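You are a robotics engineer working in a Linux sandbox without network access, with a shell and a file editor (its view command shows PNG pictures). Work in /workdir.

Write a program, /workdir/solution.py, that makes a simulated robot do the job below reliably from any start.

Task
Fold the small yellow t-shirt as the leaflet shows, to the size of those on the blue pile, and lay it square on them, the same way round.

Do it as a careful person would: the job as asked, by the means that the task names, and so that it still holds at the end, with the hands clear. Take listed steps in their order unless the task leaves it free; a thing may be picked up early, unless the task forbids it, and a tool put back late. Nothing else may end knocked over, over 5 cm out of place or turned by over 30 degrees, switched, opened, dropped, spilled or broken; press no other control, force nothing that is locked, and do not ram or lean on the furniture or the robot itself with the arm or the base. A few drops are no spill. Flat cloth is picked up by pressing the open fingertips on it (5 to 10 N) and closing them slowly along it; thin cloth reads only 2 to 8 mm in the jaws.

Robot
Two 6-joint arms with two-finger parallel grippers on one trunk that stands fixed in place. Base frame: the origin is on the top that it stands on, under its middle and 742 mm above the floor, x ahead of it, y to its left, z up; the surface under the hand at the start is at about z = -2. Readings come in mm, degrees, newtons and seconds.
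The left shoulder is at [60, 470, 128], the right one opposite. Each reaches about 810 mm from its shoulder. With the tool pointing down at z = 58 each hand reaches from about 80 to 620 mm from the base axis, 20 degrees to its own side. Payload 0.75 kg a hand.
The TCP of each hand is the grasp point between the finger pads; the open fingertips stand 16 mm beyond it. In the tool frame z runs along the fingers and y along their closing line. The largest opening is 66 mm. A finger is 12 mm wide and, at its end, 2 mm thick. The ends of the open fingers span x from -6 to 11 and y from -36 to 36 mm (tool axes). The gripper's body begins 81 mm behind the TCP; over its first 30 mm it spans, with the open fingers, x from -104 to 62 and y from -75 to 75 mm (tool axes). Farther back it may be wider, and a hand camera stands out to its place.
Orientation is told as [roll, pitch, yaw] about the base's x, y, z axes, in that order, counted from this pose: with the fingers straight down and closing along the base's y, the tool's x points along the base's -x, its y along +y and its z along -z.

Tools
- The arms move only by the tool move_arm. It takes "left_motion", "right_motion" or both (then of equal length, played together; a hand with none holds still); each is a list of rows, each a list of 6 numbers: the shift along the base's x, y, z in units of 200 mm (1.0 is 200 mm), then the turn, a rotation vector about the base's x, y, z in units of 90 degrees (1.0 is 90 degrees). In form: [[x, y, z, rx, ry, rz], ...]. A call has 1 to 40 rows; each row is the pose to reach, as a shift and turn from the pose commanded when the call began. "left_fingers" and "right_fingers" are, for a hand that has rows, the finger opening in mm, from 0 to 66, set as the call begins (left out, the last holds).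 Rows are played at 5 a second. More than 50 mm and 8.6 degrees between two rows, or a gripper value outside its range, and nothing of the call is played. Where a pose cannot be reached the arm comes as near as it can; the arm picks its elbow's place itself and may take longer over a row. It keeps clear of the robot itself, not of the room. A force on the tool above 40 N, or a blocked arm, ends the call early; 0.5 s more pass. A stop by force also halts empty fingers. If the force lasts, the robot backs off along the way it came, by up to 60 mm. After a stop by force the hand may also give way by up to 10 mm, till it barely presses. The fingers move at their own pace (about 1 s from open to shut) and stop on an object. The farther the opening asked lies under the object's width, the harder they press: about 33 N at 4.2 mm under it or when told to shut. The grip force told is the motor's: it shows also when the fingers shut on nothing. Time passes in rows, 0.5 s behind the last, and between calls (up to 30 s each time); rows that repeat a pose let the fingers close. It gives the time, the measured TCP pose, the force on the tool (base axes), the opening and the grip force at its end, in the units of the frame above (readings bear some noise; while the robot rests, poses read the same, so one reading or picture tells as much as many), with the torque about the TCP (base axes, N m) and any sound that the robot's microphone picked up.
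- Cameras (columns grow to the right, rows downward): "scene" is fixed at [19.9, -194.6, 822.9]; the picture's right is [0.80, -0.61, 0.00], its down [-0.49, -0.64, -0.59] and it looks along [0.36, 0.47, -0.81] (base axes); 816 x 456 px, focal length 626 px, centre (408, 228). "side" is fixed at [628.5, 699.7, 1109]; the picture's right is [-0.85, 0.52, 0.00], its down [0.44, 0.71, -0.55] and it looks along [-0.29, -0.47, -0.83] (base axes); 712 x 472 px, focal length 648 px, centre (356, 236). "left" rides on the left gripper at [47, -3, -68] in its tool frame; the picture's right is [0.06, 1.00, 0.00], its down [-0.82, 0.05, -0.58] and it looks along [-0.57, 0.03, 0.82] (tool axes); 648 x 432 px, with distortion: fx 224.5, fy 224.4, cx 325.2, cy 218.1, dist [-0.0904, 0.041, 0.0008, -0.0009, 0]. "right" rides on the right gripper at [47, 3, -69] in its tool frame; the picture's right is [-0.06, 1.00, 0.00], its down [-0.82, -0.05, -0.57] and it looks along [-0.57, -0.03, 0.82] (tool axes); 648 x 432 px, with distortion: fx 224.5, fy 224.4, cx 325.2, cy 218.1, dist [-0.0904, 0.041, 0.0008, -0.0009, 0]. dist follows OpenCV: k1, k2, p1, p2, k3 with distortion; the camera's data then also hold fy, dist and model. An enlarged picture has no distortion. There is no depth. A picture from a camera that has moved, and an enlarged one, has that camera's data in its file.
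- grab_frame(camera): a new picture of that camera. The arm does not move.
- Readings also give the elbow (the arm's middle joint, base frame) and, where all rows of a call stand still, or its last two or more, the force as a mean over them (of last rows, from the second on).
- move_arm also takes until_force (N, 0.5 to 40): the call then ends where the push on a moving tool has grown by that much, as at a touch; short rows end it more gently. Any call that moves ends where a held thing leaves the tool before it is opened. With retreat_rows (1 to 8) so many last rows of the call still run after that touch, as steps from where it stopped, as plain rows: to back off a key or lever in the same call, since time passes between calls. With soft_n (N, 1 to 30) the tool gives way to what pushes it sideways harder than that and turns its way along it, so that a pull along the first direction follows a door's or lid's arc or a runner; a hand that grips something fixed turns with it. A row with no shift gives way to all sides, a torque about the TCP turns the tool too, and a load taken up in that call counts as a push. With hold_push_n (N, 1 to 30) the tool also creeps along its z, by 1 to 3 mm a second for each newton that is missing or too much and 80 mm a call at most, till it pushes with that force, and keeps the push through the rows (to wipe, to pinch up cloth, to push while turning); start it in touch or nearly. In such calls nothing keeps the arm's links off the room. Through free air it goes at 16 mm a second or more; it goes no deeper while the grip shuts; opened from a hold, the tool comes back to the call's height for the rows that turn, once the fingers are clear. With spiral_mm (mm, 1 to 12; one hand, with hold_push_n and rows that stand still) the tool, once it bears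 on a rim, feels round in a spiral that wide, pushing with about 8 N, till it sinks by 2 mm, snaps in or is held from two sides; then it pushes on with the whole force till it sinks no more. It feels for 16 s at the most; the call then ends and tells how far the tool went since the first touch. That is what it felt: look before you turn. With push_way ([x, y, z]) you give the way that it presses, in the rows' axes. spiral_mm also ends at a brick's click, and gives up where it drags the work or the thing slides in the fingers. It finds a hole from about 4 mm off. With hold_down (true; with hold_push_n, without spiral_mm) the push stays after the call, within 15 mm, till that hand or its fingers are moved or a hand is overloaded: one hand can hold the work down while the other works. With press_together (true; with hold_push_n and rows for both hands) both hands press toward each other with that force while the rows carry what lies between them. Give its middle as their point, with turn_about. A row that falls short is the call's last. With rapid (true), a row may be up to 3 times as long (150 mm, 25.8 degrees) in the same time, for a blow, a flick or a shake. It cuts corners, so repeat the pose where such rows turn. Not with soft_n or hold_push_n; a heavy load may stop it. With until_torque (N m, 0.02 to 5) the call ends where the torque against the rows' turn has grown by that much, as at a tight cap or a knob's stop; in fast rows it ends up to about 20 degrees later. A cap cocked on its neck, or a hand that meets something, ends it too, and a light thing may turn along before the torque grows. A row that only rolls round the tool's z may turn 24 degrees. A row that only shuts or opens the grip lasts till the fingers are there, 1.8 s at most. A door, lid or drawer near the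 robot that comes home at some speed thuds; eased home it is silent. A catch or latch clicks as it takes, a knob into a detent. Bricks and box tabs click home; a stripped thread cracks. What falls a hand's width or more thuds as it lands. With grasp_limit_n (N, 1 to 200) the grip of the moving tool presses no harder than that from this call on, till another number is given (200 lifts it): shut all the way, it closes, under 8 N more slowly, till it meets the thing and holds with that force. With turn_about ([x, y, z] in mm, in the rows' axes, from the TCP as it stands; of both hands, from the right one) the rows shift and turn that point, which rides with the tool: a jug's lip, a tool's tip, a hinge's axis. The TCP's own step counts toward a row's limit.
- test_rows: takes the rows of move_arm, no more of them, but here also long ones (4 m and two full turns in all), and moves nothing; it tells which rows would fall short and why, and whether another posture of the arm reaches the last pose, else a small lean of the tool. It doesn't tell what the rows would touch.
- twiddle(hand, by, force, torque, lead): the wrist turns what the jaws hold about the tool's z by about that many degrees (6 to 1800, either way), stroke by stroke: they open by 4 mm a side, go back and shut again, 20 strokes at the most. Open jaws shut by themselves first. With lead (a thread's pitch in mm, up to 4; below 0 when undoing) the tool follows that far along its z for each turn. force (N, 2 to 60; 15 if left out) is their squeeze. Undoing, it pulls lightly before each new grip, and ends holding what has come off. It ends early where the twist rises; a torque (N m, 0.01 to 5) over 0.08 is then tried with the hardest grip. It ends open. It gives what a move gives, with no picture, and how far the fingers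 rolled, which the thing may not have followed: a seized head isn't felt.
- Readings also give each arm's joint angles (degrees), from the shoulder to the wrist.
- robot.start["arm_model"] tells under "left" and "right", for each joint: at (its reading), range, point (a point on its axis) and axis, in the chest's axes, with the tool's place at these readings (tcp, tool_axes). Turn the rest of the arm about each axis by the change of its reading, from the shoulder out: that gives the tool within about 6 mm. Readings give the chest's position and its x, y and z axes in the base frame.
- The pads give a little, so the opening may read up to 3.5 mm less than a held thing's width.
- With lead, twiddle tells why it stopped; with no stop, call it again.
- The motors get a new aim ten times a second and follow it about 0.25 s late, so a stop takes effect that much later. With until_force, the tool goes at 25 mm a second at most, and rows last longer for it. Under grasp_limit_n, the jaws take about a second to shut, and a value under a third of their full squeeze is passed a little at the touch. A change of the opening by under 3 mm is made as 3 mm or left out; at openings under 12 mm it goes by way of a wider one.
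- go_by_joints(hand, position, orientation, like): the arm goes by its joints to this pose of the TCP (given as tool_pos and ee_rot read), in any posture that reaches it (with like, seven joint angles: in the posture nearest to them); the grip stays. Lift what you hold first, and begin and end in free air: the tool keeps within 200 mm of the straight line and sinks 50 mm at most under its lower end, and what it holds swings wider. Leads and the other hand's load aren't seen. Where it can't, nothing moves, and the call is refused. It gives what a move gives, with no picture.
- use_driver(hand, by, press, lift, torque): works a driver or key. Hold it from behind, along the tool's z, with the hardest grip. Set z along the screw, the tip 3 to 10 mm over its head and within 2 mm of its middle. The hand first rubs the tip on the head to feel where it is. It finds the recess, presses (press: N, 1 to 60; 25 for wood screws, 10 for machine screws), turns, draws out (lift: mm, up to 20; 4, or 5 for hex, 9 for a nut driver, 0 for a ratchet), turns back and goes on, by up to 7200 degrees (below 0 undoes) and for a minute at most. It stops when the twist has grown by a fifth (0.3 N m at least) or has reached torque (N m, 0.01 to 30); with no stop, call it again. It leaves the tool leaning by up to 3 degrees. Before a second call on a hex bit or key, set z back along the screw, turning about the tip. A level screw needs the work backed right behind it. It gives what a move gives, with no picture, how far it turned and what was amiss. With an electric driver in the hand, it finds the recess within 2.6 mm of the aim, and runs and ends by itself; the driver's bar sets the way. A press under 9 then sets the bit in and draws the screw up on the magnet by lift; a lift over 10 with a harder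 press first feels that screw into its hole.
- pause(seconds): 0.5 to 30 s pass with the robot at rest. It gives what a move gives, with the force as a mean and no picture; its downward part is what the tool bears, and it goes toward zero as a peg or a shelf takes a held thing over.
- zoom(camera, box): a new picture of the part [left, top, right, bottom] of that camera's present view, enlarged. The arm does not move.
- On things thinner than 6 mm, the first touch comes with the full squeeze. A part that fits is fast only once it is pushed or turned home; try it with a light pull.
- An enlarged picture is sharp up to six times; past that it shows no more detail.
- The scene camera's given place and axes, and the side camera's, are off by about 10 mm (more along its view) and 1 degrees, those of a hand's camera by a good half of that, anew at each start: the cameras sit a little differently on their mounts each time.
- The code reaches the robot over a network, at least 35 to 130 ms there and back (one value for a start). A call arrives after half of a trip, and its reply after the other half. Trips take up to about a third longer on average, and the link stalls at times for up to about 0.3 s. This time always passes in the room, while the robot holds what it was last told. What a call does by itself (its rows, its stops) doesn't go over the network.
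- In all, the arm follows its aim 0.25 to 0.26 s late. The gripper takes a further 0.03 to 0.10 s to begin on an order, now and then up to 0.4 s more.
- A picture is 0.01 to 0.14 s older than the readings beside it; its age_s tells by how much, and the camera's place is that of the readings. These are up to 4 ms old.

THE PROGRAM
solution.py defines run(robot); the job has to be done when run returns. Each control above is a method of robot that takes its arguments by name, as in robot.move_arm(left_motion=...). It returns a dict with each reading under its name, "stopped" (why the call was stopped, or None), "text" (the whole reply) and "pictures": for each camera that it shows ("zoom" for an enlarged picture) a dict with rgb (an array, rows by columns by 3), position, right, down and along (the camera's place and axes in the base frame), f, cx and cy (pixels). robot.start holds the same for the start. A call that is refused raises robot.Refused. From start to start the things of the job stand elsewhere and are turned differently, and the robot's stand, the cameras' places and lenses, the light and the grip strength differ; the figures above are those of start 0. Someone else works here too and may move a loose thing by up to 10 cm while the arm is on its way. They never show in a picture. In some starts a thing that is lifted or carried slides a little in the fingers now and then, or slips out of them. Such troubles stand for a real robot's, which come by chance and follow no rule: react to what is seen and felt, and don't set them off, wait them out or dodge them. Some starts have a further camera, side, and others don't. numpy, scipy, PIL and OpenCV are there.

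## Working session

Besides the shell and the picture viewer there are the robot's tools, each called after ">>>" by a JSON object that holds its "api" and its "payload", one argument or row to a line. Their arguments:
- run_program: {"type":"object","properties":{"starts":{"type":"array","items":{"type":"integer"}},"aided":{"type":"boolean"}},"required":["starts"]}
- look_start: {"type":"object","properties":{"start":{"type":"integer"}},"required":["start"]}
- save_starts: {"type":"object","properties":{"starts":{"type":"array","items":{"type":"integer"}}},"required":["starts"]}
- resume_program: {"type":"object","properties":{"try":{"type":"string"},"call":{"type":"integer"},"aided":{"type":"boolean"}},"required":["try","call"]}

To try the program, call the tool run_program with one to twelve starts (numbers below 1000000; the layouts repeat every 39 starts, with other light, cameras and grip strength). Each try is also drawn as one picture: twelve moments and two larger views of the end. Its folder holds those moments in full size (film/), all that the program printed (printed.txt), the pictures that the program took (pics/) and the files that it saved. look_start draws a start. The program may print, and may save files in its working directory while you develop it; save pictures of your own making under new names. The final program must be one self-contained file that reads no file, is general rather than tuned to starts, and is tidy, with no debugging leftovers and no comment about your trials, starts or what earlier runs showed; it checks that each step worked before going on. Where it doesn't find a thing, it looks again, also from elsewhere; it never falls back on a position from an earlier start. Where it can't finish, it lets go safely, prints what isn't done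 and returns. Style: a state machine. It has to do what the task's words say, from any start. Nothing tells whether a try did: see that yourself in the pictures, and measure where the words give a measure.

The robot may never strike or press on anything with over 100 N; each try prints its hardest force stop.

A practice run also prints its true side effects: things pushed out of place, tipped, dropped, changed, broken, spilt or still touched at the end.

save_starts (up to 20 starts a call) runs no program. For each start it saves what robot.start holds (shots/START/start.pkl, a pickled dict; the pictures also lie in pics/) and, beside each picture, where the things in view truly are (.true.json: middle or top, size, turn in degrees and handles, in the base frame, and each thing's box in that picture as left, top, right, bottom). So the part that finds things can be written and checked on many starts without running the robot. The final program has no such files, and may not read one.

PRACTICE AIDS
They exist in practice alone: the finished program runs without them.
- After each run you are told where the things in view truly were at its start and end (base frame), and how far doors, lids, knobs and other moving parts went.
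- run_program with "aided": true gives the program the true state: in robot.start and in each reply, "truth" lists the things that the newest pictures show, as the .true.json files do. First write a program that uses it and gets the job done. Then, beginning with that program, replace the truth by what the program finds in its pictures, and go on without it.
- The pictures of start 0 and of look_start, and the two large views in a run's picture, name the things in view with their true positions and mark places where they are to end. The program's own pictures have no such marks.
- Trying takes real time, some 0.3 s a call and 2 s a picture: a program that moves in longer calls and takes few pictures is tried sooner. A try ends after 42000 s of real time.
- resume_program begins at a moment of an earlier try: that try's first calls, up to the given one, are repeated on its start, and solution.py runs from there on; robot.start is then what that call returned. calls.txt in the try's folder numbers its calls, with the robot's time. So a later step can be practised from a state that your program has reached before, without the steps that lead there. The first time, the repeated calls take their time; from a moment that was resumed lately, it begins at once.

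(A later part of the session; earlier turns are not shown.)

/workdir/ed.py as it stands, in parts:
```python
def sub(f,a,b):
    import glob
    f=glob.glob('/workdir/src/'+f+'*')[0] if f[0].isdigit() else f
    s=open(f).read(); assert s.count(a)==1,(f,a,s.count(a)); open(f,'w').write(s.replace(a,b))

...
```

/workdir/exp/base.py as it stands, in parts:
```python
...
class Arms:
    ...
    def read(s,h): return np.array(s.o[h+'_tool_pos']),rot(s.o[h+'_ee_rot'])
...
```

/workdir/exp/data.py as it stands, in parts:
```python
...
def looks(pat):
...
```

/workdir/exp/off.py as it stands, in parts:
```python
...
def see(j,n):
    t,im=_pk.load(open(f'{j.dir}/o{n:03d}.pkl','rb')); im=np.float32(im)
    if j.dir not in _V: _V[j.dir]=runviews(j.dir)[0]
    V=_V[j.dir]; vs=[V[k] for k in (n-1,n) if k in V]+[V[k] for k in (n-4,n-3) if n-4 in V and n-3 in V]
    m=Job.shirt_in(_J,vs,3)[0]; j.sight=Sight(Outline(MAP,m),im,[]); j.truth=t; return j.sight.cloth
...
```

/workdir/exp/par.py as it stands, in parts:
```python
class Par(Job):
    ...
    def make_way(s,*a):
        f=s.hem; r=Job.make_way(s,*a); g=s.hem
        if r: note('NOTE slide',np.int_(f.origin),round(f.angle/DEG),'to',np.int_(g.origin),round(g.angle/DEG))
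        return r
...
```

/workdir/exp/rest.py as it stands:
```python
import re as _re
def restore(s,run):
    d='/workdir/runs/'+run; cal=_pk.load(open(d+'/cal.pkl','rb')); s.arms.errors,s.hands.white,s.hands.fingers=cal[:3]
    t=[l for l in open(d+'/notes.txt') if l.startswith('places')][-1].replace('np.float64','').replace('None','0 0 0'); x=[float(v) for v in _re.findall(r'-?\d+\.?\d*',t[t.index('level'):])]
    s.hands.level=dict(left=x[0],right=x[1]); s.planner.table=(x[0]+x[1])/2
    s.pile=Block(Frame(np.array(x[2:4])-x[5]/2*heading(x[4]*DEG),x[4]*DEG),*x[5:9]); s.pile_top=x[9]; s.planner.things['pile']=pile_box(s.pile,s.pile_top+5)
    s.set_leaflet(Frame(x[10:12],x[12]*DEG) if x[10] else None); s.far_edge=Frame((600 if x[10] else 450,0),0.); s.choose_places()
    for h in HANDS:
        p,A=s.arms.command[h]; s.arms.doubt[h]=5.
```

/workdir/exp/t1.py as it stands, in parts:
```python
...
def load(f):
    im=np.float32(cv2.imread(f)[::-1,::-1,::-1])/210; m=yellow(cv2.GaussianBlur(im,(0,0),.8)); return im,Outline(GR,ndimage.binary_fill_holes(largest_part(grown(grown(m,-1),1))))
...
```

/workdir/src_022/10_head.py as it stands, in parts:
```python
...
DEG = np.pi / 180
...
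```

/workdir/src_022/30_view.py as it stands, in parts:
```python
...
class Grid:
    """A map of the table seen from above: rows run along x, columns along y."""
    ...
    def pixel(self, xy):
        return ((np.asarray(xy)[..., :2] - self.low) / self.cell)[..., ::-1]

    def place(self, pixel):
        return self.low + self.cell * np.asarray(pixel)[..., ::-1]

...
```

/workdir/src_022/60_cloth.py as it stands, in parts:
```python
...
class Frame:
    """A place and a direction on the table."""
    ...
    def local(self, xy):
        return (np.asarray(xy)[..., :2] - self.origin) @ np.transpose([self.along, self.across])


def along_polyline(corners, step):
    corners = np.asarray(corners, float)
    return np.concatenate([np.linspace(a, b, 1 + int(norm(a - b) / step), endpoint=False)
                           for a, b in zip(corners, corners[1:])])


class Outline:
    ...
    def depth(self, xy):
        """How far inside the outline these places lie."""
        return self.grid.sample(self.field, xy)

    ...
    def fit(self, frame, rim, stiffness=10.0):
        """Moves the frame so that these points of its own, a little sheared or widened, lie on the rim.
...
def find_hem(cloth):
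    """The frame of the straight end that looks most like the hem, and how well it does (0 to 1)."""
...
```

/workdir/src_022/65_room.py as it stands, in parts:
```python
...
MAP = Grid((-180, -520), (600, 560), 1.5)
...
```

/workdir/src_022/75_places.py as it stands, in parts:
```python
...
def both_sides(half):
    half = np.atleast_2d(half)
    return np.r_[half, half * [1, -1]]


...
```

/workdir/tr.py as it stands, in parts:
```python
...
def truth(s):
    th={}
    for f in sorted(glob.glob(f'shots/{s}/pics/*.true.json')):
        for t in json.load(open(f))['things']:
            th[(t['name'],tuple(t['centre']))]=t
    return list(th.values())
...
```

```bash
cd /workdir && cat src/30_view.py src/75_places.py; cat ed.py chain.py fk.sh exp/off.py exp/laid.py
```

```text
# ---------------------------------------------------------------- pictures

class Grid:
    """A map of the table seen from above: rows run along x, columns along y."""

    def __init__(self, low, high, cell):
        self.low, self.cell = np.array(low, float), cell
        self.xy = np.stack(np.meshgrid(*(np.arange(a, b, cell) for a, b in zip(low, high)),
                                       indexing="ij"), -1)
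        self.shape = self.xy.shape[:2]

    def pixel(self, xy):
        return ((np.asarray(xy)[..., :2] - self.low) / self.cell)[..., ::-1]

    def place(self, pixel):
        return self.low + self.cell * np.asarray(pixel)[..., ::-1]

    def sample(self, image, xy):
        index = np.moveaxis(np.atleast_2d(self.pixel(xy))[..., ::-1], -1, 0)
        values = ndimage.map_coordinates(image, index, order=1, mode="nearest", output=float)
        return values.reshape(np.shape(xy)[:-1])

    def fill(self, polygon):
        image = np.zeros(self.shape, np.uint8)
        cv2.fillPoly(image, [np.int32(np.round(self.pixel(polygon) * 16))], 1, shift=4)
        return image > 0


def disc(radius):
    return cv2.getStructuringElement(cv2.MORPH_ELLIPSE, (2 * radius + 1,) * 2)


def grown(mask, radius):
    change = cv2.dilate if radius > 0 else cv2.erode
    return change(mask.astype(np.uint8), disc(abs(radius))) > 0


def largest_part(mask):
    labels, count = ndimage.label(mask)
    if count == 0:
        return mask
    return labels == 1 + np.argmax(np.bincount(labels.ravel())[1:])


class View:
    """A hand camera's picture with the camera's place."""

    def __init__(self, hand, picture, reply):
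        self.hand, self.rgb = hand, np.ascontiguousarray(picture["rgb"])
        self.matrix = np.array([[picture["f"], 0, picture["cx"]],
                                [0, picture.get("fy", picture["f"]), picture["cy"]], [0, 0, 1.0]])
        self.dist = np.array(picture.get("dist", np.zeros(5)), float)
        self.position = np.array(picture["position"], float)
        self.axes = np.column_stack([picture[name] for name in ("right", "down", "along")])
        point, axes = read_pose(reply, hand)
        self.joints = inverse(hand, point, axes)
        self.mount = (axes.T @ (self.position - point), axes.T @ self.axes)
        self.clear, self.white = np.ones(self.rgb.shape[:2], bool), np.full(3, 200.0)

    def correct(self, errors):
        """Moves the camera to its true place, given the joints' offsets and the mount's errors."""
        point, axes = forward(self.hand, self.joints + errors[:6])
        self.position = point + axes @ (self.mount[0] + errors[9:])
        self.axes = axes @ turn(errors[6:9]) @ self.mount[1]

    def project(self, points):
        local = (points - self.position) @ self.axes
        depth = np.maximum(local[..., 2], 1e-3)
        x, y = np.clip(local[..., 0] / depth, -9, 9), np.clip(local[..., 1] / depth, -9, 9)
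        k1, k2, p1, p2, k3 = self.dist
        r = x * x + y * y
        gain = 1 + r * (k1 + r * (k2 + r * k3))
        bent = np.stack([x * gain + 2 * p1 * x * y + p2 * (r + 2 * x * x),
                         y * gain + 2 * p2 * x * y + p1 * (r + 2 * y * y)], -1)
        return np.clip(bent * np.diag(self.matrix)[:2] + self.matrix[:2, 2] - 0.5, -9999, 9999)

    def local_rays(self, pixels):
        pixels = np.float64(pixels).reshape(-1, 1, 2) + 0.5
        flat = cv2.undistortPointsIter(pixels, self.matrix, self.dist, None, None, (3, 30, 1e-9))
        return unit(at_height(flat.reshape(-1, 2), 1.0))

    def on_level(self, pixels, z):
        rays = self.local_rays(pixels) @ self.axes.T
        return (self.position + rays * ((z - self.position[2]) / rays[:, 2])[:, None])[:, :2]

    def laid_on(self, points, *images):
        """The images of this view, laid on a grid of points."""
        pixels = np.float32(self.project(points))
        return [cv2.remap(np.float32(image) if image.dtype == bool else image, pixels, None,
                          cv2.INTER_LINEAR) for image in images]

    def colours_at(self, points):
        """The colours on a grid of points as shares of the table's white, and where they are seen."""
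        image, clear = self.laid_on(points, np.float32((self.rgb + 4.0) / (self.white + 4)), self.clear)
        return image, clear > 0.99

    def colours(self, grid, z):
        return self.colours_at(at_height(grid.xy, z))


def table_white(views):
    pixels = np.concatenate([view.rgb[:170:3, ::3].reshape(-1, 3) for view in views])
    return np.median(pixels[pixels.min(1) >= np.percentile(pixels.min(1), 60)], 0)


def mosaic(views, grid, z):
    """The views joined on the level z, each place taken from those that see it most steeply."""
    total, weights = 0.0, 1e-9
    for view in views:
        image, seen = view.colours(grid, z)
        steepness = unit(at_height(grid.xy, z) - view.position)[..., 2]
        weight = np.minimum(cv2.distanceTransform(np.uint8(seen), cv2.DIST_L2, 3) / 12, 1) * steepness ** 12
        total, weights = total + image * weight[..., None], weights + weight
    return np.float32(total / weights[..., None])


def is_yellow(image):
    red, green, blue = np.moveaxis(cv2.GaussianBlur(image, (0, 0), 0.8), -1, 0)
    return (blue < 0.66 * np.minimum(red, 1.15 * green)) & (red > 0.12)


def is_blue(image):
    red, green, blue = np.moveaxis(cv2.GaussianBlur(image, (0, 0), 0.8), -1, 0)
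    return (blue > 1.35 * red) & (blue > red + 0.12) & (blue > green)



# ---------------------------------------------------------------- where there is room for the shirt

# A place for the shirt: the frame at the middle of the edge that the hands hold, pointing into the
# cloth, the sign of v on the left hand's side, and how awkward the place is.
Place = namedtuple("Place", "frame left cost")

# What a step needs of the table, in the shirt's frame: points that have to lie free, points that had
# better lie free, pairs of points that the two hands pinch at once, the hands' room around those, and
# how far ahead of the robot's mast they have to be, and pairs of points where they let go.
Need = namedtuple("Need", "body loose pairs room ahead ends", defaults=(36, 20, ()))
ROOM = Grid((-200, -700), (700, 700), 4.0)


def both_sides(half):
    half = np.atleast_2d(half)
    return np.r_[half, half * [1, -1]]


def covering(half, side=None):
    """Points on and within this half of a rim, on one side or on both."""
    rim = along_polyline([(half[0][0], 0), *half, (half[-1][0], 0)], 25)
    points = np.concatenate([rim, *(rim[::2] * [1, share] for share in (0.15, 0.45, 0.72))])
    return points * [1, side] if side else both_sides(points)


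def need_of_side(side, other_folded):
    body = np.r_[covering(HALF_BODY, side), covering(HALF_STRIP if other_folded else HALF_BODY, -side)]
    sleeve = along_polyline(SLEEVE, 25) * [1, side]
    return Need(body, sleeve if other_folded else both_sides(sleeve), [np.array([(28, 147), (335, 200)]) * [1, side]])


NEED_OF_HEM = Need(covering(HALF_STRIP), HALF_STRIP, [both_sides((9, 64))], 42, 30, [both_sides((380, 68))])
NEED_OF_PACKET = Need(covering(np.maximum(HALF_STRIP, [205, 0])), HALF_STRIP[1:], [both_sides((400, 64))], 70, 105)


def free_room(boxes, table):
    """For each cell of the room's map, how far it is from where the boxes stand on the table."""
    points = at_height(ROOM.xy, table + 6)
    distance = np.minimum.reduce([box_distance(box, points) for box in boxes])
    return np.maximum(distance, 0) - ROOM.cell * ndimage.distance_transform_edt(distance <= 0)


def short_of(margin, field, points):
    """By how much the room falls short of the margin at the worst point of each set."""
    cells = np.clip((points - ROOM.low) / ROOM.cell + 0.5, 0, np.subtract(ROOM.shape, 1)).astype(int)
    return np.maximum(0, margin - field[cells[..., 0], cells[..., 1]].min(-1))


def stretch(pairs, near, far):
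    """How far pairs of points, for the left and the right hand, lie outside this range from the shoulders."""
    reach = norm(pairs - [SHOULDER[hand][:2] for hand in HANDS])
    return (np.maximum(0, near - reach) + np.maximum(0, reach - far) / 2).sum(-1)


class Places:
    """Weighs the ways in which the shirt could lie on the table."""

    def __init__(self, planner, far_edge):
        plates = [box for box in ROBOT_PARTS if box.half[2] < 20]
        self.robot = np.minimum(free_room([box for box in ROBOT_PARTS if box.half[2] >= 20], planner.table),
                                ROOM.xy[..., 0] + 80)
        self.leaflet, self.pile = (free_room([planner.things[name]], planner.table) for name in ("leaflet", "pile"))
        self.hard = np.minimum(self.robot, self.leaflet)
        self.tall = np.minimum(self.hard, self.pile)
        self.low = np.minimum(free_room(plates, planner.table), -far_edge.local(ROOM.xy)[..., 0])

    def awkward(self, need, origins, angle):
        """How badly the need is met with the shirt's frame at each of these origins."""
        body, loose, *pairs = (origins[:, None] + Frame((0, 0), angle).place(points)
                               for points in (need.body, need.loose, *need.pairs))
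        cost = ((short_of(15, self.robot, body) / 14) ** 2 + (short_of(18, self.leaflet, body) / 14) ** 2
                + (short_of(20, self.pile, body) / 11) ** 2 + (short_of(10, self.tall, loose) / 25) ** 2
                + (short_of(0, self.low, body) / 50) ** 2)
        for pair in pairs:
            cost += ((short_of(30, self.tall, pair) / 12) ** 2 + (short_of(need.room, self.hard, pair) / 12) ** 2
                     + (short_of(35, self.low, pair) / 20) ** 2 + (short_of(need.ahead, ROOM.xy[..., 0], pair) / 20) ** 2
                     + (np.minimum(stretch(pair, 240, 610), stretch(pair[:, ::-1], 240, 610)) / 28) ** 2)
        for pair in (origins[:, None] + Frame((0, 0), angle).place(points) for points in need.ends):
            cost += (np.minimum(stretch(pair, 230, 620), stretch(pair[:, ::-1], 230, 620)) / 28) ** 2
        return cost

    def best(self, need, held, track, track_room, angles):
        """Places from good to bad to lay the shirt at, holding it high at one point and low along a track."""
        places, origins = [], Grid((0, -280), (530, 290), 12.0).xy.reshape(-1, 2)
        for angle in angles * DEG:
            turned, cost = Frame((0, 0), angle), self.awkward(need, origins, angle)
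            for left in [left for left in (1, -1) if left * turned.across[1] > -0.01]:
                high, *lows = (origins[:, None] + turned.place(both_sides(point)[::left]) for point in (held, *track))
                total = (cost + 0.5 * turned.across[0] ** 2 + (origins[:, 1] / 700) ** 2
                         + (stretch(high, 220, 620) / 35) ** 2 + np.max([
                             (stretch(low, 185, 680) / 12) ** 2 + (short_of(35, self.low, low) / 20) ** 2
                             + (short_of(30, self.tall, low) / 30) ** 2 + (short_of(track_room, self.hard, low) / 8) ** 2
                             for low in lows], 0))
                places.append(Place(Frame(origins[total.argmin()], angle), left, total.min()))
        return sorted(places, key=lambda place: place.cost)

    def for_rope(self):
        body = covering([(-100, 235), (0, 270), (100, 235)])
        return self.best(Need(body, body[:1], [both_sides((u, 235)) for u in (-40, 40)]),
                         (0, 0), [(0, 235)], 36, np.arange(0, 360, 7.5))

    def for_spread(self, collar_far):
        """The free edge comes to lie on the side where the hem is wanted, with some room for the yoke."""
        loose = both_sides([(0, 255), (65, 210), (-45, 150), (-65, 100), (-85, 50), (-85, 0)])
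        return self.best(Need(covering([(-15, 180), (320, 170)]), loose, [both_sides((270, 148))]),
                         (300, 235), [(5, 235), (45, 235), (85, 235)], 70, np.arange(-45, 46, 5) + 180 * collar_far)

    def for_flat(self, collar_far, pile_left):
        need = need_of_side(1 if collar_far == pile_left else -1, False)
        return self.best(need._replace(pairs=[*need.pairs, both_sides((8, 145))]), (SHIRT_LENGTH, 145), [(8, 145)], 0,
                         np.arange(-30, 31, 5) + 180 * (not collar_far))

    def better(self, frame, need, worth):
        """The frame to draw the shirt to for the next step, or None if that gains less than it is worth."""
        shifts = Grid((-160, -240), (161, 241), 8.0).xy.reshape(-1, 2)
        middle, cloth = need.body.mean(0), np.r_[need.body, need.loose]
        rubbing = short_of(8, self.tall, frame.place(cloth))
        best = (self.awkward(need, frame.origin[None], frame.angle)[0] - worth, None)
        for twist in np.arange(-30, 31, 5) * DEG:
            turned = Frame(frame.place(middle), frame.angle + twist)
            half_way = shifts[:, None] / 2 + Frame(turned.origin, frame.angle + twist / 2).place(cloth - middle)
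            origins = turned.place(-middle) + shifts
            cost = (self.awkward(need, origins, turned.angle) + norm(shifts) / 200 + abs(twist)
                    + (np.maximum(0, abs(twist) - norm(shifts) / 300) / 0.08) ** 2
                    + (max(0, abs(turned.along[1]) - 0.45) / 0.15) ** 2
                    + (np.maximum(0, short_of(8, self.tall, half_way) - rubbing) / 8) ** 2)
            best = min(best, (cost.min(), Frame(origins[cost.argmin()], turned.angle)), key=lambda found: found[0])
        return best[1]
def sub(f,a,b):
    import glob
    f=glob.glob('/workdir/src/'+f+'*')[0] if f[0].isdigit() else f
    s=open(f).read(); assert s.count(a)==1,(f,a,s.count(a)); open(f,'w').write(s.replace(a,b))

def cut(f,a,b,new):
    import glob
    f=glob.glob('/workdir/src/'+f+'*')[0] if f[0].isdigit() else f
    s=open(f).read(); assert s.count(a)==1,(f,a,s.count(a)); i=s.index(a); j=s.index(b,i); open(f,'w').write(s[:i]+new+s[j:])
# plans the chain spread..carry in each layout with drawn outlines, no pictures
import sys; _a=sys.argv[1:]; __name__='y'; exec(open('exp/lay.py').read()); import traceback as tb
def note(*a): pass
exec(open('exp/par.py').read()); Rot=Rotation
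st=pickle.load(open('shots/0/start.pkl','rb')); sym=lambda T:np.r_[np.array(T),np.array(T)[::-1]*[1,-1]]
HF=np.array([(0,155),(245,155),(243,205),(318,252),(375,155),(425,50)]); H2=HALF_STRIP
class R:
    class Refused(Exception): pass
    start=st
    def __init__(s): s.o=dict(st,pictures={}); s.lim=0
    def move_arm(s,**kw):
        o=s.o=dict(s.o); o['stopped']=None
        for h in HANDS:
            if h+'_motion' in kw:
                p0=np.array(o[h+'_tool_pos']); r0=Rot.from_euler('xyz',o[h+'_ee_rot'],degrees=True)
                for r in np.array(kw[h+'_motion'])[-1:]:
                    o[h+'_tool_pos']=list(p0+200*r[:3]); o[h+'_ee_rot']=list((Rot.from_rotvec(r[3:]*np.pi/2)*r0).as_euler('xyz',degrees=True))
                P=read_pose(o,h)[0]; o[h+'_ft_force']=[0,0,12*(P[2]<s.job.ground(h,P))]
                if h+'_fingers' in kw: o[h+'_gripper_width']=max(3,kw[h+'_fingers'])
        return o
Arms.pressed=lambda *a:None
class C(Par):
    def look(s,*a): s.sight=Sight(Outline(MAP,MAP.fill(s.f.place(s.shape))),None,None); return s.sight.cloth
    def snap(s): s.tools.append([s.arms.pose(h)[1] for h in HANDS])
    def snap2(s): pass
    def look_at_pile(s): pass
    def make_way(s,*a):
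        r=Job.make_way(s,*a)
        if r: s.f=Frame(s.hem.origin+rng.normal(0,5,2),s.hem.angle+rng.normal(0,.03)); s.out+=' >(%d %d %d)'%(*s.f.origin,s.f.angle/DEG)
        return r
    def fold_over(s,p,c,f):
        Job.fold_over(s,p,c,f); s.out+=' F%d'%len(p)
        if f is s.HEM_FOLD: s.shape=sym([(208,90),(408,90),(425,50)])
        else: s.half[-np.sign(c@s.f.across)]=H2; s.shape=np.r_[s.half[1],s.half[-1][::-1]*[1,-1]]
def make(n):
    pile,leaf,l2,P,room=setup(n,500); r=R(); j=r.job=C(r); j.planner.things=P.things; j.pile,j.pile_top,j.leaflet=pile,35,l2; j.hands.level=dict.fromkeys(HANDS,0.); j.out=''; j.tools=[]
    j.far_edge=Frame((600 if leaf else 455,0),0); j.choose_places(); old=j.hands.plan_anew
    j.arms.play({h:[parked(h)] for h in HANDS}); return j
def one(n):
    global rng; rng=np.random.default_rng(n)
    if scene(n%39)[0] is None: return
    j=make(n%39); g=j.places['flat'][0].frame; j.hem=j.f=Frame(g.origin+rng.normal(0,6,2),g.angle+rng.normal(0,.03)); j.out='%.1f'%j.places['flat'][0].cost; t=time.time()
    try:
        j.shape=sym(HF); j.half={1:HF,-1:HF}; j.look(); j.hem=j.f; s=j.fold_side
        while s!=j.check_pile: s=s()
        j.out+=' '+' '.join('['+' '.join('%d/%d/%d'%(np.arcsin(T[k][:2,2]@fr.across*np.sign(fr.across[1]))/DEG,np.arctan2(T[k][:2,2]@j.pile.frame.along,-T[k][2,2])/DEG,np.arcsin(T[k][:2,1]@fr.across)/DEG) for T,fr in zip(j.tools,[j.f,j.pile.frame,j.pile.frame]))+']' for k in(0,1))
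    except Trouble as e: j.out+=' !! %s %s'%(e,[f.name for f in tb.extract_tb(e.__traceback__)][1:])
    print(n,'%.0fs'%(time.time()-t),j.out,flush=True)
if _a:
    import multiprocessing as mp
    ns=list(range(39)) if _a==['all'] else list(map(int,_a)); k=int(__import__('os').fork()>0)
    for n in ns[k::2]: one(n)
    if k: __import__('os').wait()
#!/bin/bash
# dry runs, two at a time
printf '%s\n' "$@" | xargs -P2 -I{} sh -c 'OMP_NUM_THREADS=1 timeout 100 python3 fake.py {} 2>&1 | uniq | cut -c1-200 | tail -n 4 | sed "s/^/{}: /"'
exec(open('/workdir/dev.py').read())
import pickle as _pk,glob,os
note=print
exec(open('/workdir/exp/par.py').read()); exec(open('/workdir/exp/rest.py').read())
class RB:
    start=_pk.load(open('/workdir/shots/0/start.pkl','rb')); Refused=KeyError
def job(run,s):
    j=Par(RB); restore(j,f'{run}_start{s}'); j.dir=f'/workdir/runs/{run}_start{s}'; return j
_V={}
class _J: leaflet=None
def see(j,n):
    t,im=_pk.load(open(f'{j.dir}/o{n:03d}.pkl','rb')); im=np.float32(im)
    if j.dir not in _V: _V[j.dir]=runviews(j.dir)[0]
    V=_V[j.dir]; vs=[V[k] for k in (n-1,n) if k in V]+[V[k] for k in (n-4,n-3) if n-4 in V and n-3 in V]
    m=Job.shirt_in(_J,vs,3)[0]; j.sight=Sight(Outline(MAP,m),im,[]); j.truth=t; return j.sight.cloth
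def verbose(j):
    P=j.planner; op=P.plan; og=P.gaps; G=[]
    P.gaps=lambda *a:(G.append(og(*a)),G[-1])[1]
    def plan(ways,*a):
        G.clear()
        try: r=op(ways,*a); print('  ok',round(r[1],2),G and G[0].round()); return r
        except NoWay as e: print('  NOWAY',e,G and G[0].round(),{h:w[0].point.round() for h,w in ways.items()}); j.ways=ways; raise
    P.plan=plan
class Done(Exception): pass
def stop(*a,**k): raise Done()
# all looks at a laid shirt: (name, view, pile, pile_top, truth)
exec(open('/workdir/exp/off.py').read())
def laid(runs):
  out=[]
  for d in sorted(sum((glob.glob(f'runs/{r}_start*') for r in runs),[])):
    n=0; ns=[]
    for l in open(d+'/notes.txt'):
        if l[0]=='#': n=int(l.split()[0][1:])
        if l.startswith('BLOCK laid'): ns.append(n)
    if not ns: continue
    j=job(d[5:8],d.split('start')[-1]); V=runviews(d)[0]; L=pickle.load(open(d+'/log.pkl','rb'))
    for n in ns:
        n=max(k for k in V if k<=n); out.append((f'{d[-4:]}/{n}',V[n],j.pile,j.pile_top,L[n-1][2].get('truth'),V))
  return out
```

```bash
cd /workdir && ls -t exp | head -12; ls -t *.py | head; grep -l -i neck exp/*.py *.py | head; python3 -c "
import pickle
s=pickle.load(open('shots/0/start.pkl','rb'))
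for j in s['arm_model']['left']['joints'] if 'joints' in s['arm_model']['left'] else [s['arm_model']['left']]: print(j)
" | cut -c1-300 | head -12; cat folds.py | head -60
```

```text
l1.py
laid.py
j5.py
sag.py
e12t.py
lay.py
rest.py
e12.py
par.py
first.py
h3.pkl
hemd3.py
rows.py
folds.py
fin.py
solution.py
replay.py
zo.py
summ.py
chain.py
fake.py
ed.py
exp/base.py
exp/devtail.py
exp/t1.py
fin.py
folds.py
solution.py
tr.py
{'at': [19.44, -16.32, 0.0, 82.16, -0.01, 114.61, 19.4], 'range': [[-175.0, 175.0], [-104.0, 70.0], [0.0, 0.0], [2.0, 178.0], [-175.0, 175.0], [-105.0, 126.0], [-175.0, 175.0]], 'point': [[60.0, 470.0, -48.0], [60.0, 470.0, 0.0], [60.0, 470.0, 0.0], [34.4, 479.0, 304.7], [206.5, 418.3, 386.5], [292.
# folds.py RUN..: for each side fold: grips in the true frame, and the half widths that came of it
exec(open('/workdir/exp/off.py').read())
def edge(c,F,side,us):
    u,v=F.local(c.rim).T
    return np.array([(side*v[abs(u-x)<8]).max(initial=0) for x in us])
def frame(c,t,angle,side,half):
    """through the neck, and half from the edge opposite to side at the hem"""
    F=Frame(t['neck'][:2],angle)
    for _ in range(4): F=Frame(F.origin,F.angle+side*(edge(c,F,-side,[-360])[0]-half)/360)
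    return Frame(F.place((-415,0)),F.angle)
US=(45,130,220,300,370); rows=[]
for run in sys.argv[1:]:
  for d in sorted(glob.glob(f'runs/{run}_*')):
    L=pickle.load(open(d+'/log.pkl','rb'))
    if not os.path.exists(d+'/cal.pkl'): continue
    e=pickle.load(open(d+'/cal.pkl','rb'))[0]; ns=sorted(int(f[-7:-4]) for f in glob.glob(d+'/o*.pkl')); n=0; fl=[]
    for l in open(d+'/notes.txt'):
        if l[0]=='#': n=int(l.split()[0][1:])
        if l.startswith('ROUND') and 'fold_side' in l: fl.append(n)
    class j: dir=d
    for f in fl:
        k=ns.index(f); done=0; half=158
        for a,b in zip(ns[k:k+5],ns[k+1:k+6]):
            c0=see(j,a); t0=j.truth; c1=see(j,b); t1=j.truth; P=[]
            for nm,kw,o in L[a:b]:
                if nm=='move_arm' and all(o[h+'_gripper_width']<12 for h in HANDS): P.append([forward(h,inverse(h,*read_pose(o,h))+e[h][:6]) for h in HANDS]); w=[o[h+'_gripper_width'] for h in HANDS]
            if not P or done==2: continue
            ang=bearing(np.array(t0['neck'][:2])-np.mean(t0['own_corners'][:2],0)[:2]); side=np.sign(Frame(t0['neck'][:2],ang).local([p for p,A in P[0]])[:,1].sum())
            F=frame(c0,t0,ang,side,half); G=frame(c1,t1,F.angle,side,half); o=np.argsort([F.local(p)[0] for p,A in P[0]])
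            jaw=lambda A:int(side*wrap(2*(bearing(A[:,1])-F.angle-np.pi/2))/2/DEG)
            r=edge(c1,G,side,US); half=edge(c1,G,side,[55])[0]; done+=1
            tx=' '.join('%s(%3d %3d j%3d)>(%3d %3d j%3d z%2d) w%.1f'%('LR'[i],*(F.local(P[0][i][0])*[1,side]),jaw(P[0][i][1]),*(F.local(P[-1][i][0])*[1,side]),jaw(P[-1][i][1]),P[-1][i][0][2]-P[0][i][0][2],w[i]) for i in o)
            cor=[(X.local(t['own_corners'][:2])*[1,side]) for X,t in((F,t0),(G,t1))]; i=cor[0][:,1].argmax(); sl=(F.local(t0['own_corners'][2:])*[1,side]); 
            rows.append((done,'%d %s/%3d %s tip %3d corner %3d>%3d slid %2d %2d'%(done,d[-4:],a,tx,sl[:,1].max(),cor[0][i,1],cor[1][i,1],-side*F.local(G.origin)[1],-side*F.local(t1['neck'])[1]),np.int_(r)))
for r in sorted(rows,key=lambda r:r[0]): print(*r[1:])
```

```bash
cd /workdir && python3 -c "
import pickle
L=pickle.load(open('exp/looks.pkl','rb')); print(type(L),len(L)); x=L[0] if isinstance(L,list) else next(iter(L.items())); print([ (type(a), getattr(a,'shape',a if not isinstance(a,dict) else list(a))) for a in x])
"; cat exp/l1.py exp/j5.py | head -60; cat dev.py | head -30; cat summ.py fin.py
```

```text
<class 'list'> 536
[(<class 'tuple'>, ('runs/010_start1015', 38)), (<class 'numpy.ndarray'>, (4, 3)), (<class 'numpy.ndarray'>, (46800,)), (<class 'numpy.ndarray'>, (520, 720)), (<class 'str'>, 'string_out')]
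exec(open('/workdir/exp/laid.py').read())
ims=[]
for name,view,pile,top,T,V in laid(['021','022']):
    z=top+20
    try: b=fit_block(Outline(MAP,convex(Job.shirt_in(_J,[view],z)[0])),pile.frame.angle)
    except Trouble: continue
    if b.length>260: continue
    G=Grid((110,-110),(240,110),.7); im=view.colours_at(at_height(b.frame.place(G.xy),z))[0]
    a=np.uint8(np.clip(im[::-1,::-1,::-1]*230,0,255)).copy(); y=[t for t in T if 'yellow' in t['name']][0]; cv2.putText(a,name+' %d'%(y['top_z']-top),(2,12),0,.4,(0,0,255),1); ims.append(a)
while len(ims)%6: ims.append(ims[0]*0)
cv2.imwrite('v/a.png',np.vstack([np.hstack(ims[i:i+6]) for i in range(0,len(ims),6)]))
exec(open('/workdir/dev.py').read())
import pickle,glob,re
np.set_printoptions(linewidth=200)
print([j['range'] for j in pickle.load(open('shots/0/start.pkl','rb'))['arm_model']['left']['joints']] if 'joints' in pickle.load(open('shots/0/start.pkl','rb'))['arm_model']['left'] else pickle.load(open('shots/0/start.pkl','rb'))['arm_model']['left'])
for d in sorted(glob.glob('runs/02[12]_start*')):
  L=pickle.load(open(f'{d}/log.pkl','rb'))
  for n,(nm,kw,o) in enumerate(L):
    if nm=='move_arm' and 'out of reach' in o['text']:
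      b=[x[2] for x in L[:n] if x[0]=='move_arm'][-1]; l=[l for l in o['text'].split('\n') if 'out of reach' in l][0]; h=l.split()[0]; print(d[5:],n+1,kw.get('rapid'),h,l[l.index('(row'):],len(kw[h+'_motion']))
      k0=int(re.findall(r'row (\d+)',l)[0]); p,A=read_pose(b,h)
      for k in range(max(0,k0-3),min(k0+1,len(kw[h+'_motion']))):
        r=np.array(kw[h+'_motion'][k]); B=turn(r[3:]*np.pi/2)@A; q=p+200*r[:3]+TCP_TO_TIP*(B-A)[:,2]; print('    ',k+1,np.int_(q),np.int_(inverse(h,q,B)/DEG))
      print('     before',b[h+'_joint angles'],'end',o[h+'_joint angles'])
import glob,pickle,json,sys,time
for _f in sorted(glob.glob('/workdir/src/[0-9]*.py')): exec(compile(open(_f).read(),_f,'exec'))
from geo import loadpic
from mont import mont
np.set_printoptions(precision=1,suppress=True,linewidth=220)
def oldviews(run):
    L=pickle.load(open(run+'/log.pkl','rb')); fs=sorted(f for f in glob.glob(run+'/pics/*.png') if '/000' not in f); V=[];k=0
    for l in L:
        if l[0]=='move': o=l[1]
        elif l[0]=='pic':
            k+=1
            if l[1] in HANDS: V.append(View(l[1],loadpic(fs[k-1]),o))
    return V
def runviews(run):
    "all hand views of a run: {call number: View}, calibration, truth"
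    L=pickle.load(open(run+'/log.pkl','rb')); cal=pickle.load(open(run+'/cal.pkl','rb')); V={}
    for n,(name,kw,o) in enumerate(L,1):
        if name=='move_arm': last=o
        elif name=='grab_frame' and kw['camera'] in HANDS:
            h=kw['camera']; v=View(h,{**o['pictures'][h],'rgb':cv2.imread(f'{run}/c{n:03d}_{h}.png')[...,::-1]},last); v.correct(cal[0][h]); v.clear=~grown(cal[2][h],4); v.white=cal[1][h]; V[n]=v
    from tr import truth
    return V,cal,truth(int(run.split('start')[-1].split('_')[0])%39)
import sys,glob,re
for d in sorted(glob.glob(f'runs/{sys.argv[1]}_*')):
    if len(sys.argv)>2 and d.split('start')[-1] not in sys.argv[2:]: continue
    out=[]; n=''
    for l in open(d+'/notes.txt'):
        if l[0]=='#': n=l.split()[0][1:]
        if l.startswith('ROUND'):
            w=l.split(); out.append(f"{int(w[3])//1000}k/{w[5]}{'P' if 'True' in l else ''}>{w[-1][:3].upper() if w[-1].startswith('fold') else w[-1][:3]}")
        elif l.startswith('TROUBLE'): out.append(f'[{n} '+l[8:].split('[')[0].strip()[:62]+']')
        elif l.startswith(('BLOCK','Trace','NOTE')): out.append('\n    '+n+' '+l.strip().replace("  "," ").replace("  "," ")[:150])
    print(d.split('start')[-1],*out)
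# fin.py RUN : true measures of the laid shirt against the top blue shirt
import sys,glob,pickle,numpy as np
np.set_printoptions(precision=0,suppress=True,linewidth=200)
for d in sorted(glob.glob(f'runs/{sys.argv[1]}_start*')):
    L=pickle.load(open(d+'/log.pkl','rb')); y=b=None
    for nm,kw,o in L:
        for t in o.get('truth') or []:
            if 'yellow' in t['name']: y=t
            if 'blue' in t['name'] and t['centre'][2]>17: b=t
    a=np.radians(b['yaw']+90); R=np.array([[np.cos(a),np.sin(a),0],[-np.sin(a),np.cos(a),0],[0,0,1]]); c=np.r_[b['centre'][:2],b['foot_top_z'][1]]
    f=lambda p:np.int_(np.round((np.array(p)-c)@R.T))
    if abs(f(y['centre'])).max()>60: continue
    C=f(y['corners']); C=C[np.argsort(np.arctan2(C[:,1],C[:,0]))]
    print(d[14:],'c',f(y['centre']),'corners',*C[:,:2],'hem',*f(y['own_corners'][:2])[:,:2],'neck',f(y['neck']),'top',y['top_z']-c[2])
```

```bash
cd /workdir && cat > /tmp/e1.py <<'E'
from ed import sub,cut
sub('60','SLEEVE = np.array','HALF_COLLAR = np.array([(415, 0), (418, 28), (430, 51), (422, 76)])\nSLEEVE = np.array')
sub('75','''def both_sides(half):
    half = np.atleast_2d(half)
    return np.r_[half, half * [1, -1]]


''','')
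sub('60','class Outline:','''def both_sides(half):
    half = np.atleast_2d(half)
    return np.r_[half, half * [1, -1]]


class Outline:''')
sub('60','# A folded thing:','''def find_neck(cloth, hem):
    """How far to the side of the hem's frame the collar's notch lies, and how well the outline fits it (0 to 1)."""
    rim = both_sides(along_polyline(HALF_COLLAR, 7))
    tried = np.array(list(itertools.product(range(-30, 21, 2), range(-40, 41, 2), np.linspace(-0.2, 0.2, 9))))[:, None]
    points = rim + tried[..., :2] + tried[..., 2:] * np.outer(rim[:, 1], (1, 0))
    likeness = np.exp(-(cloth.depth(hem.place(points)) / 3) ** 2).mean(1)
    return tried[likeness.argmax(), 0, 1], likeness.max()


# A folded thing:''')
E
python3 /tmp/e1.py 2>&1 || PYTHONPATH=/workdir python3 /tmp/e1.py
cat > exp/n1.py <<'E'
exec(open('/workdir/exp/off.py').read())
R=[]
for d in sorted(glob.glob('runs/019_*')+glob.glob('runs/02[012]_*')):
    if not os.path.exists(d+'/cal.pkl'): continue
    n=0; ev=[]
    for l in open(d+'/notes.txt'):
        if l[0]=='#': n=int(l.split()[0][1:])
        if l.startswith('ROUND') and 'fold_side' in l: ev.append((n,[]))
        if l.startswith('NOTE side'): ev.append((n,[int(x) for x in l[l.index('[')+1:l.index(']')].split()]))
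        if l.startswith('NOTE slide'): ev.append((n,l))
    class j: dir=d
    hem=None
    for n,f in ev:
        if isinstance(f,str):
            x=[float(v) for v in _re.findall(r'-?\d+',f)]; hem=Frame(x[3:5],x[5]*DEG); continue
        try: c=see(j,n)
        except Exception as e: continue
        if not f: hem=find_hem(c)[0]
        else:
            rim=[along_polyline([(0,-60),(0,60)],12)]
            for side in (1,-1):
                v,end=(89,380) if side in f else (158,220); rim.append(along_polyline([(20,side*v),(end,side*v)],12))
            hem=c.fit(hem,np.concatenate(rim),1.)[0]
        v,l=find_neck(c,hem); t=hem.local(j.truth['neck']); R.append((d[5:],n,f,c.mask,hem.origin,hem.angle,t,np.float16(j.sight.image),j.truth))
        print(d[-4:],n,len(f),int(v),int(t[1]),'err',int(v-t[1]),'%.2f'%l,int(t[0]),end=' | ')
    print()
pickle.dump(R,open('exp/necks.pkl','wb'))
E
python3 exp/n1.py | grep .
```

```text
1288 186 0 -6 -15 err 9 0.74 428 | 
1291 234 0 0 6 err -6 0.70 410 | 
1293 205 0 6 0 err 6 0.76 423 | 
1303 216 0 24 33 err -9 0.72 405 | 
1306 169 0 24 16 err 7 0.70 422 | 
1310 167 0 -8 1 err -9 0.68 407 | 
1320 230 0 18 20 err -2 0.72 404 | 
1323 130 0 -6 -7 err 1 0.76 424 | 
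1327 101 0 6 -1 err 7 0.71 427 | 1327 115 1 6 0 err 5 0.70 429 | 1327 122 1 10 -66 err 76 0.50 -35 | 1327 134 2 38 3 err 34 0.45 -3 | 
1328 97 0 10 3 err 6 0.64 417 | 1328 115 1 24 25 err -1 0.74 414 | 1328 129 1 -40 -316 err 276 0.00 130 | 
1330 97 0 -18 -27 err 9 0.72 423 | 1330 110 1 -24 -18 err -5 0.72 420 | 1330 120 1 -40 -133 err 93 0.00 109 | 1330 132 2 -40 -77 err 37 0.00 153 | 1330 139 2 -16 -79 err 63 0.00 253 | 
1332 145 0 -6 -18 err 12 0.76 425 | 1332 157 1 -40 -49 err 9 0.76 429 | 1332 168 1 -40 -108 err 68 0.00 131 | 1332 184 2 -40 92 err -132 0.00 173 | 1332 197 2 -40 43 err -83 0.00 195 | 1332 205 2 -40 -120 err 80 0.00 286 | 
1333 121 0 0 -11 err 11 0.67 416 | 1333 136 1 -4 5 err -9 0.74 421 | 1333 146 1 -40 37 err -77 0.00 -68 | 1333 161 2 -40 125 err -165 0.00 -90 | 1333 174 2 -40 93 err -133 0.00 142 | 
1338 108 0 -8 -12 err 4 0.71 418 | 1338 118 1 -18 -11 err -6 0.77 422 | 1338 126 1 -40 -147 err 107 0.00 133 | 1338 137 2 -40 -81 err 41 0.00 149 | 1338 144 2 -22 87 err -109 0.00 255 | 
1342 91 0 -20 -4 err -15 0.70 404 | 1342 102 1 -8 7 err -15 0.78 411 | 1342 113 1 32 -71 err 103 0.24 412 | 1342 126 2 -10 8 err -18 0.78 402 | 
1346 124 0 -8 -2 err -5 0.75 418 | 1346 141 1 6 0 err 6 0.75 411 | 1346 148 1 26 162 err -136 0.00 -48 | 1346 159 2 10 94 err -84 0.04 -44 | 1346 173 2 -40 -86 err 46 0.00 194 | 
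1347 125 0 -4 1 err -5 0.77 418 | 1347 137 1 -20 -18 err -1 0.78 420 | 1347 151 1 38 39 err -1 0.70 415 | 1347 158 1 -40 -165 err 125 0.00 -393 | 1347 170 2 -40 -22 err -17 0.00 -413 | 1347 180 2 -40 -16 err -23 0.00 -416 | 
1350 122 0 14 6 err 7 0.63 419 | 1350 134 1 -12 -1 err -10 0.69 422 | 1350 145 1 -40 -156 err 116 0.00 119 | 1350 158 2 -40 -84 err 44 0.00 151 | 1350 168 2 -40 316 err -356 0.00 78 | 
1366 122 0 10 -1 err 11 0.69 425 | 1366 138 1 0 3 err -3 0.70 426 | 1366 149 1 12 1 err 10 0.71 422 | 1366 165 2 -6 0 err -5 0.65 425 | 1366 177 2 6 -4 err 10 0.66 425 | 
1367 94 0 4 -3 err 7 0.68 414 | 1367 113 1 0 -2 err 2 0.83 418 | 1367 126 1 -12 1 err -13 0.63 402 | 1367 144 2 18 2 err 15 0.67 400 | 
1369 104 0 -4 3 err -7 0.72 426 | 1369 118 1 0 0 err 0 0.75 420 | 1369 129 1 -12 -1 err -10 0.75 426 | 1369 144 2 -16 -3 err -12 0.69 415 | 1369 155 2 -24 -6 err -17 0.74 423 | 
1370 132 0 -4 -9 err 5 0.84 421 | 1370 150 1 -8 -10 err 2 0.83 425 | 1370 163 1 -20 -12 err -7 0.73 422 | 1370 182 2 -20 -13 err -6 0.73 421 | 1370 195 2 -8 -10 err 2 0.82 417 | 
1371 83 0 6 0 err 5 0.78 429 | 1371 98 1 4 -1 err 5 0.78 428 | 1371 108 1 -4 -10 err 6 0.73 420 | 1371 123 2 -4 -10 err 6 0.76 421 | 1371 133 2 -10 0 err -10 0.63 417 | 
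1372 122 0 -4 -10 err 6 0.75 416 | 1372 138 1 -6 -11 err 5 0.78 416 | 1372 146 1 -20 -15 err -4 0.81 421 | 1372 158 2 -30 -28 err -1 0.67 415 | 1372 166 2 -34 -27 err -6 0.75 416 | 
1376 121 0 -32 -47 err 15 0.72 410 | 1376 135 1 2 -11 err 13 0.69 414 | 1376 146 1 -22 -18 err -3 0.63 412 | 1376 161 2 -22 -16 err -5 0.79 407 | 1376 171 2 -26 -21 err -4 0.71 418 | 
1377 160 0 14 12 err 1 0.82 418 | 1377 173 1 8 10 err -2 0.67 420 | 1377 184 1 12 10 err 1 0.78 422 | 1377 199 2 14 10 err 3 0.76 404 | 1377 212 2 0 -1 err 1 0.76 418 | 
1385 122 0 -2 -4 err 2 0.80 419 | 1385 137 1 2 1 err 0 0.80 418 | 1385 147 1 14 4 err 9 0.76 417 | 1385 163 2 -2 -6 err 4 0.75 414 | 1385 176 2 6 -2 err 8 0.77 405 | 
1388 120 0 0 8 err -8 0.76 413 | 1388 131 1 6 5 err 0 0.77 419 | 1388 144 1 2 6 err -4 0.76 420 | 1388 161 2 14 9 err 4 0.77 421 | 1388 174 2 4 9 err -5 0.75 426 | 
1395 122 0 12 6 err 5 0.74 429 | 1395 140 1 6 11 err -5 0.72 430 | 1395 154 1 4 7 err -3 0.73 429 | 1395 168 2 10 0 err 9 0.69 416 | 1395 182 2 -8 -3 err -4 0.65 428 | 
```

```bash
cd /workdir && cat > exp/n2.py <<'E'
exec(open('/workdir/exp/off.py').read())
R=[r for r in pickle.load(open('exp/necks.pkl','rb')) if 395<r[6][0]<440 and abs(r[6][1])<55]
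ims=[]
for d,n,f,m,o,a,t,im,T in R[8::3][:24]:
    F=Frame(o,a); G=Grid((t[0]-75,t[1]-110),(t[0]+35,t[1]+110),.8); P=np.float32(MAP.pixel(F.place(G.xy)))
    x=np.uint8(np.clip(cv2.remap(np.float32(im),P,None,cv2.INTER_CUBIC)*230,0,255))[::-1,::-1,::-1][:136,:274].copy()
    c=Outline(MAP,m); v,l=find_neck(c,F)
    cv2.circle(x,(137,int(35/.8)),2,(0,0,255),-1); cv2.circle(x,(int(137-(v-t[1])/.8),20),2,(255,0,0),-1); cv2.putText(x,f'{d[-4:]}/{n}',(2,130),0,.4,(0,0,255),1); ims.append(x)
while len(ims)%4: ims.append(ims[0]*0)
cv2.imwrite('v/a.png',np.vstack([np.hstack(ims[i:i+4]) for i in range(0,len(ims),4)]))
prof=[]
for d,n,f,m,o,a,t,im,T in R:
    u,v=(Frame(o,a).local(Outline(MAP,m).rim)-t).T; prof.append([u[abs(v-x)<2].max(initial=-60) for x in range(-80,81,8)])
print(np.median(prof,0)); print(np.std(prof,0))
E
python3 exp/n2.py
```

```text
[-10.2  -5.3  -0.7   4.2   5.9   3.6   0.4  -2.2  -3.8  -4.6  -4.5  -4.8  -3.9  -2.    0.5   3.6   5.7   4.9   0.1  -5.2 -10.4]
[18.5 15.  13.3 12.1  7.3  6.7  5.9  5.1  4.7  4.   3.7  3.8  4.2  4.5  5.   5.5  9.   9.9 11.3 13.9 17.8]
```

View /workdir/v/a.png

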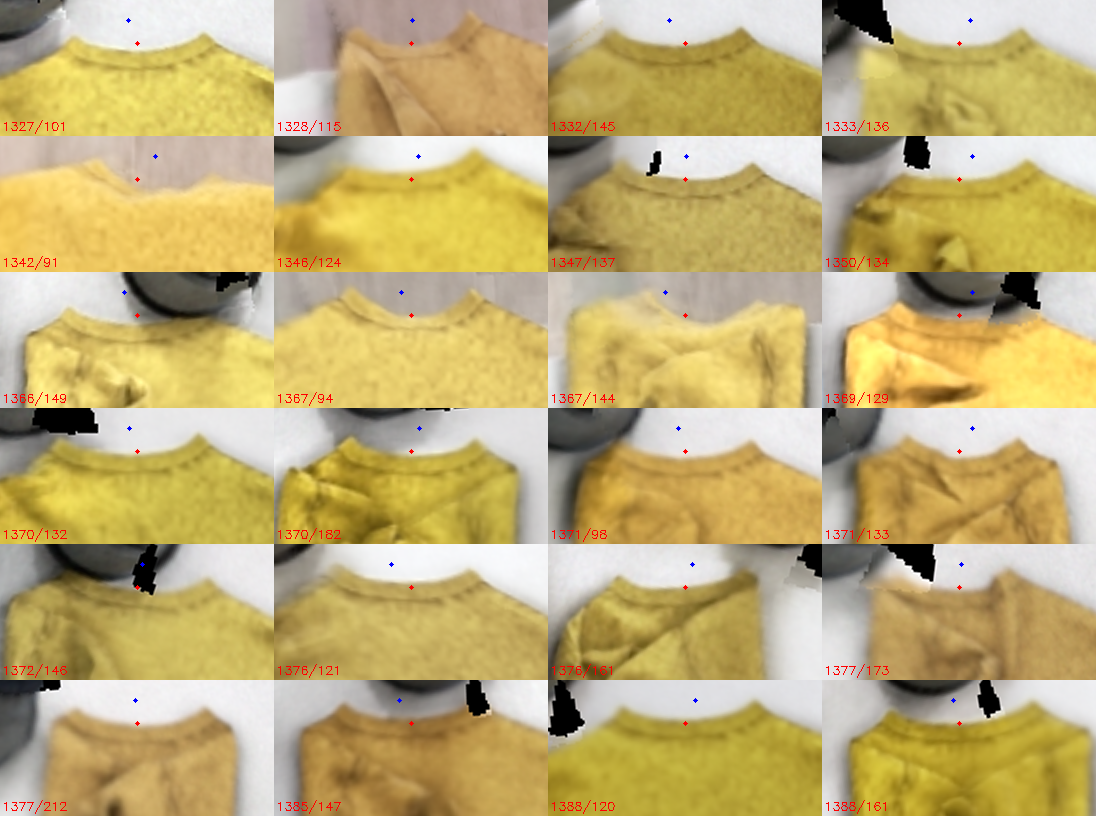

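```bash
cd /workdir && python3 -c "
from ed import sub
sub('60','[(415, 0), (418, 28), (430, 51), (422, 76)]','[(415, 0), (416, 18), (427, 50), (412, 76)]')
" && cat > exp/n3.py <<'E'
exec(open('/workdir/exp/off.py').read())
R=[r for r in pickle.load(open('exp/necks.pkl','rb')) if 395<r[6][0]<440 and abs(r[6][1])<55]
E=[]
for d,n,f,m,o,a,t,im,T in R:
    v,l=find_neck(Outline(MAP,m),Frame(o,a)); E.append((round(l,2),int(v-t[1]),len(f),d[-4:],n))
E.sort(); print(*[e if abs(e[1])>5 else e[:2] for e in E]); print(np.std([e[1] for e in E]))
E
python3 exp/n3.py | sed 's/np.float64//g'
```

```text
((0.62), -35, 1, '1367', 126) ((0.64), -22, 2, '1367', 144) ((0.66), -29, 0, '1342', 91) ((0.66), -24, 2, '1342', 126) ((0.66), 2) ((0.67), 1) ((0.68), -7, 0, '1328', 97) ((0.68), -4) ((0.69), -11, 1, '1342', 102) ((0.7), -7, 1, '1347', 137) ((0.7), 6, 1, '1367', 113) ((0.71), 7, 1, '1376', 135) ((0.72), -12, 2, '1369', 144) ((0.72), 5) ((0.73), -6, 1, '1350', 134) ((0.73), -5) ((0.73), -1) ((0.73), 8, 0, '1310', 167) ((0.74), -2) ((0.74), 1) ((0.74), 2) ((0.74), 3) ((0.75), -3) ((0.75), 3) ((0.75), 3) ((0.75), 3) ((0.76), 0) ((0.77), 0) ((0.78), -1) ((0.78), 1) ((0.78), 1) ((0.78), 2) ((0.78), 4) ((0.79), -2) ((0.79), -1) ((0.79), 0) ((0.79), 3) ((0.79), 9, 0, '1376', 121) ((0.8), -8, 1, '1372', 146) ((0.8), -7, 2, '1369', 155) ((0.8), -1) ((0.8), -1) ((0.8), 0) ((0.8), 2) ((0.8), 3) ((0.8), 9, 1, '1332', 157) ((0.81), -3) ((0.81), 1) ((0.81), 1) ((0.81), 3) ((0.82), -5) ((0.83), -1) ((0.83), 0) ((0.83), 1) ((0.84), -1) ((0.84), 0) ((0.84), 2) ((0.85), 1) ((0.86), 0) ((0.87), -1) ((0.87), -1) ((0.87), 0) ((0.87), 1) ((0.87), 1) ((0.88), -5) ((0.88), -2) ((0.88), 0) ((0.88), 0) ((0.88), 0) ((0.88), 1) ((0.89), -3) ((0.89), -2) ((0.89), -1) ((0.89), 3) ((0.89), 5) ((0.9), 0) ((0.9),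 0) ((0.91), -12, 1, '1369', 129) ((0.91), -1) ((0.91), 0) ((0.91), 1) ((0.92), -1) ((0.92), 6, 0, '1332', 145) ((0.94), -4)
7.128905024481147
```

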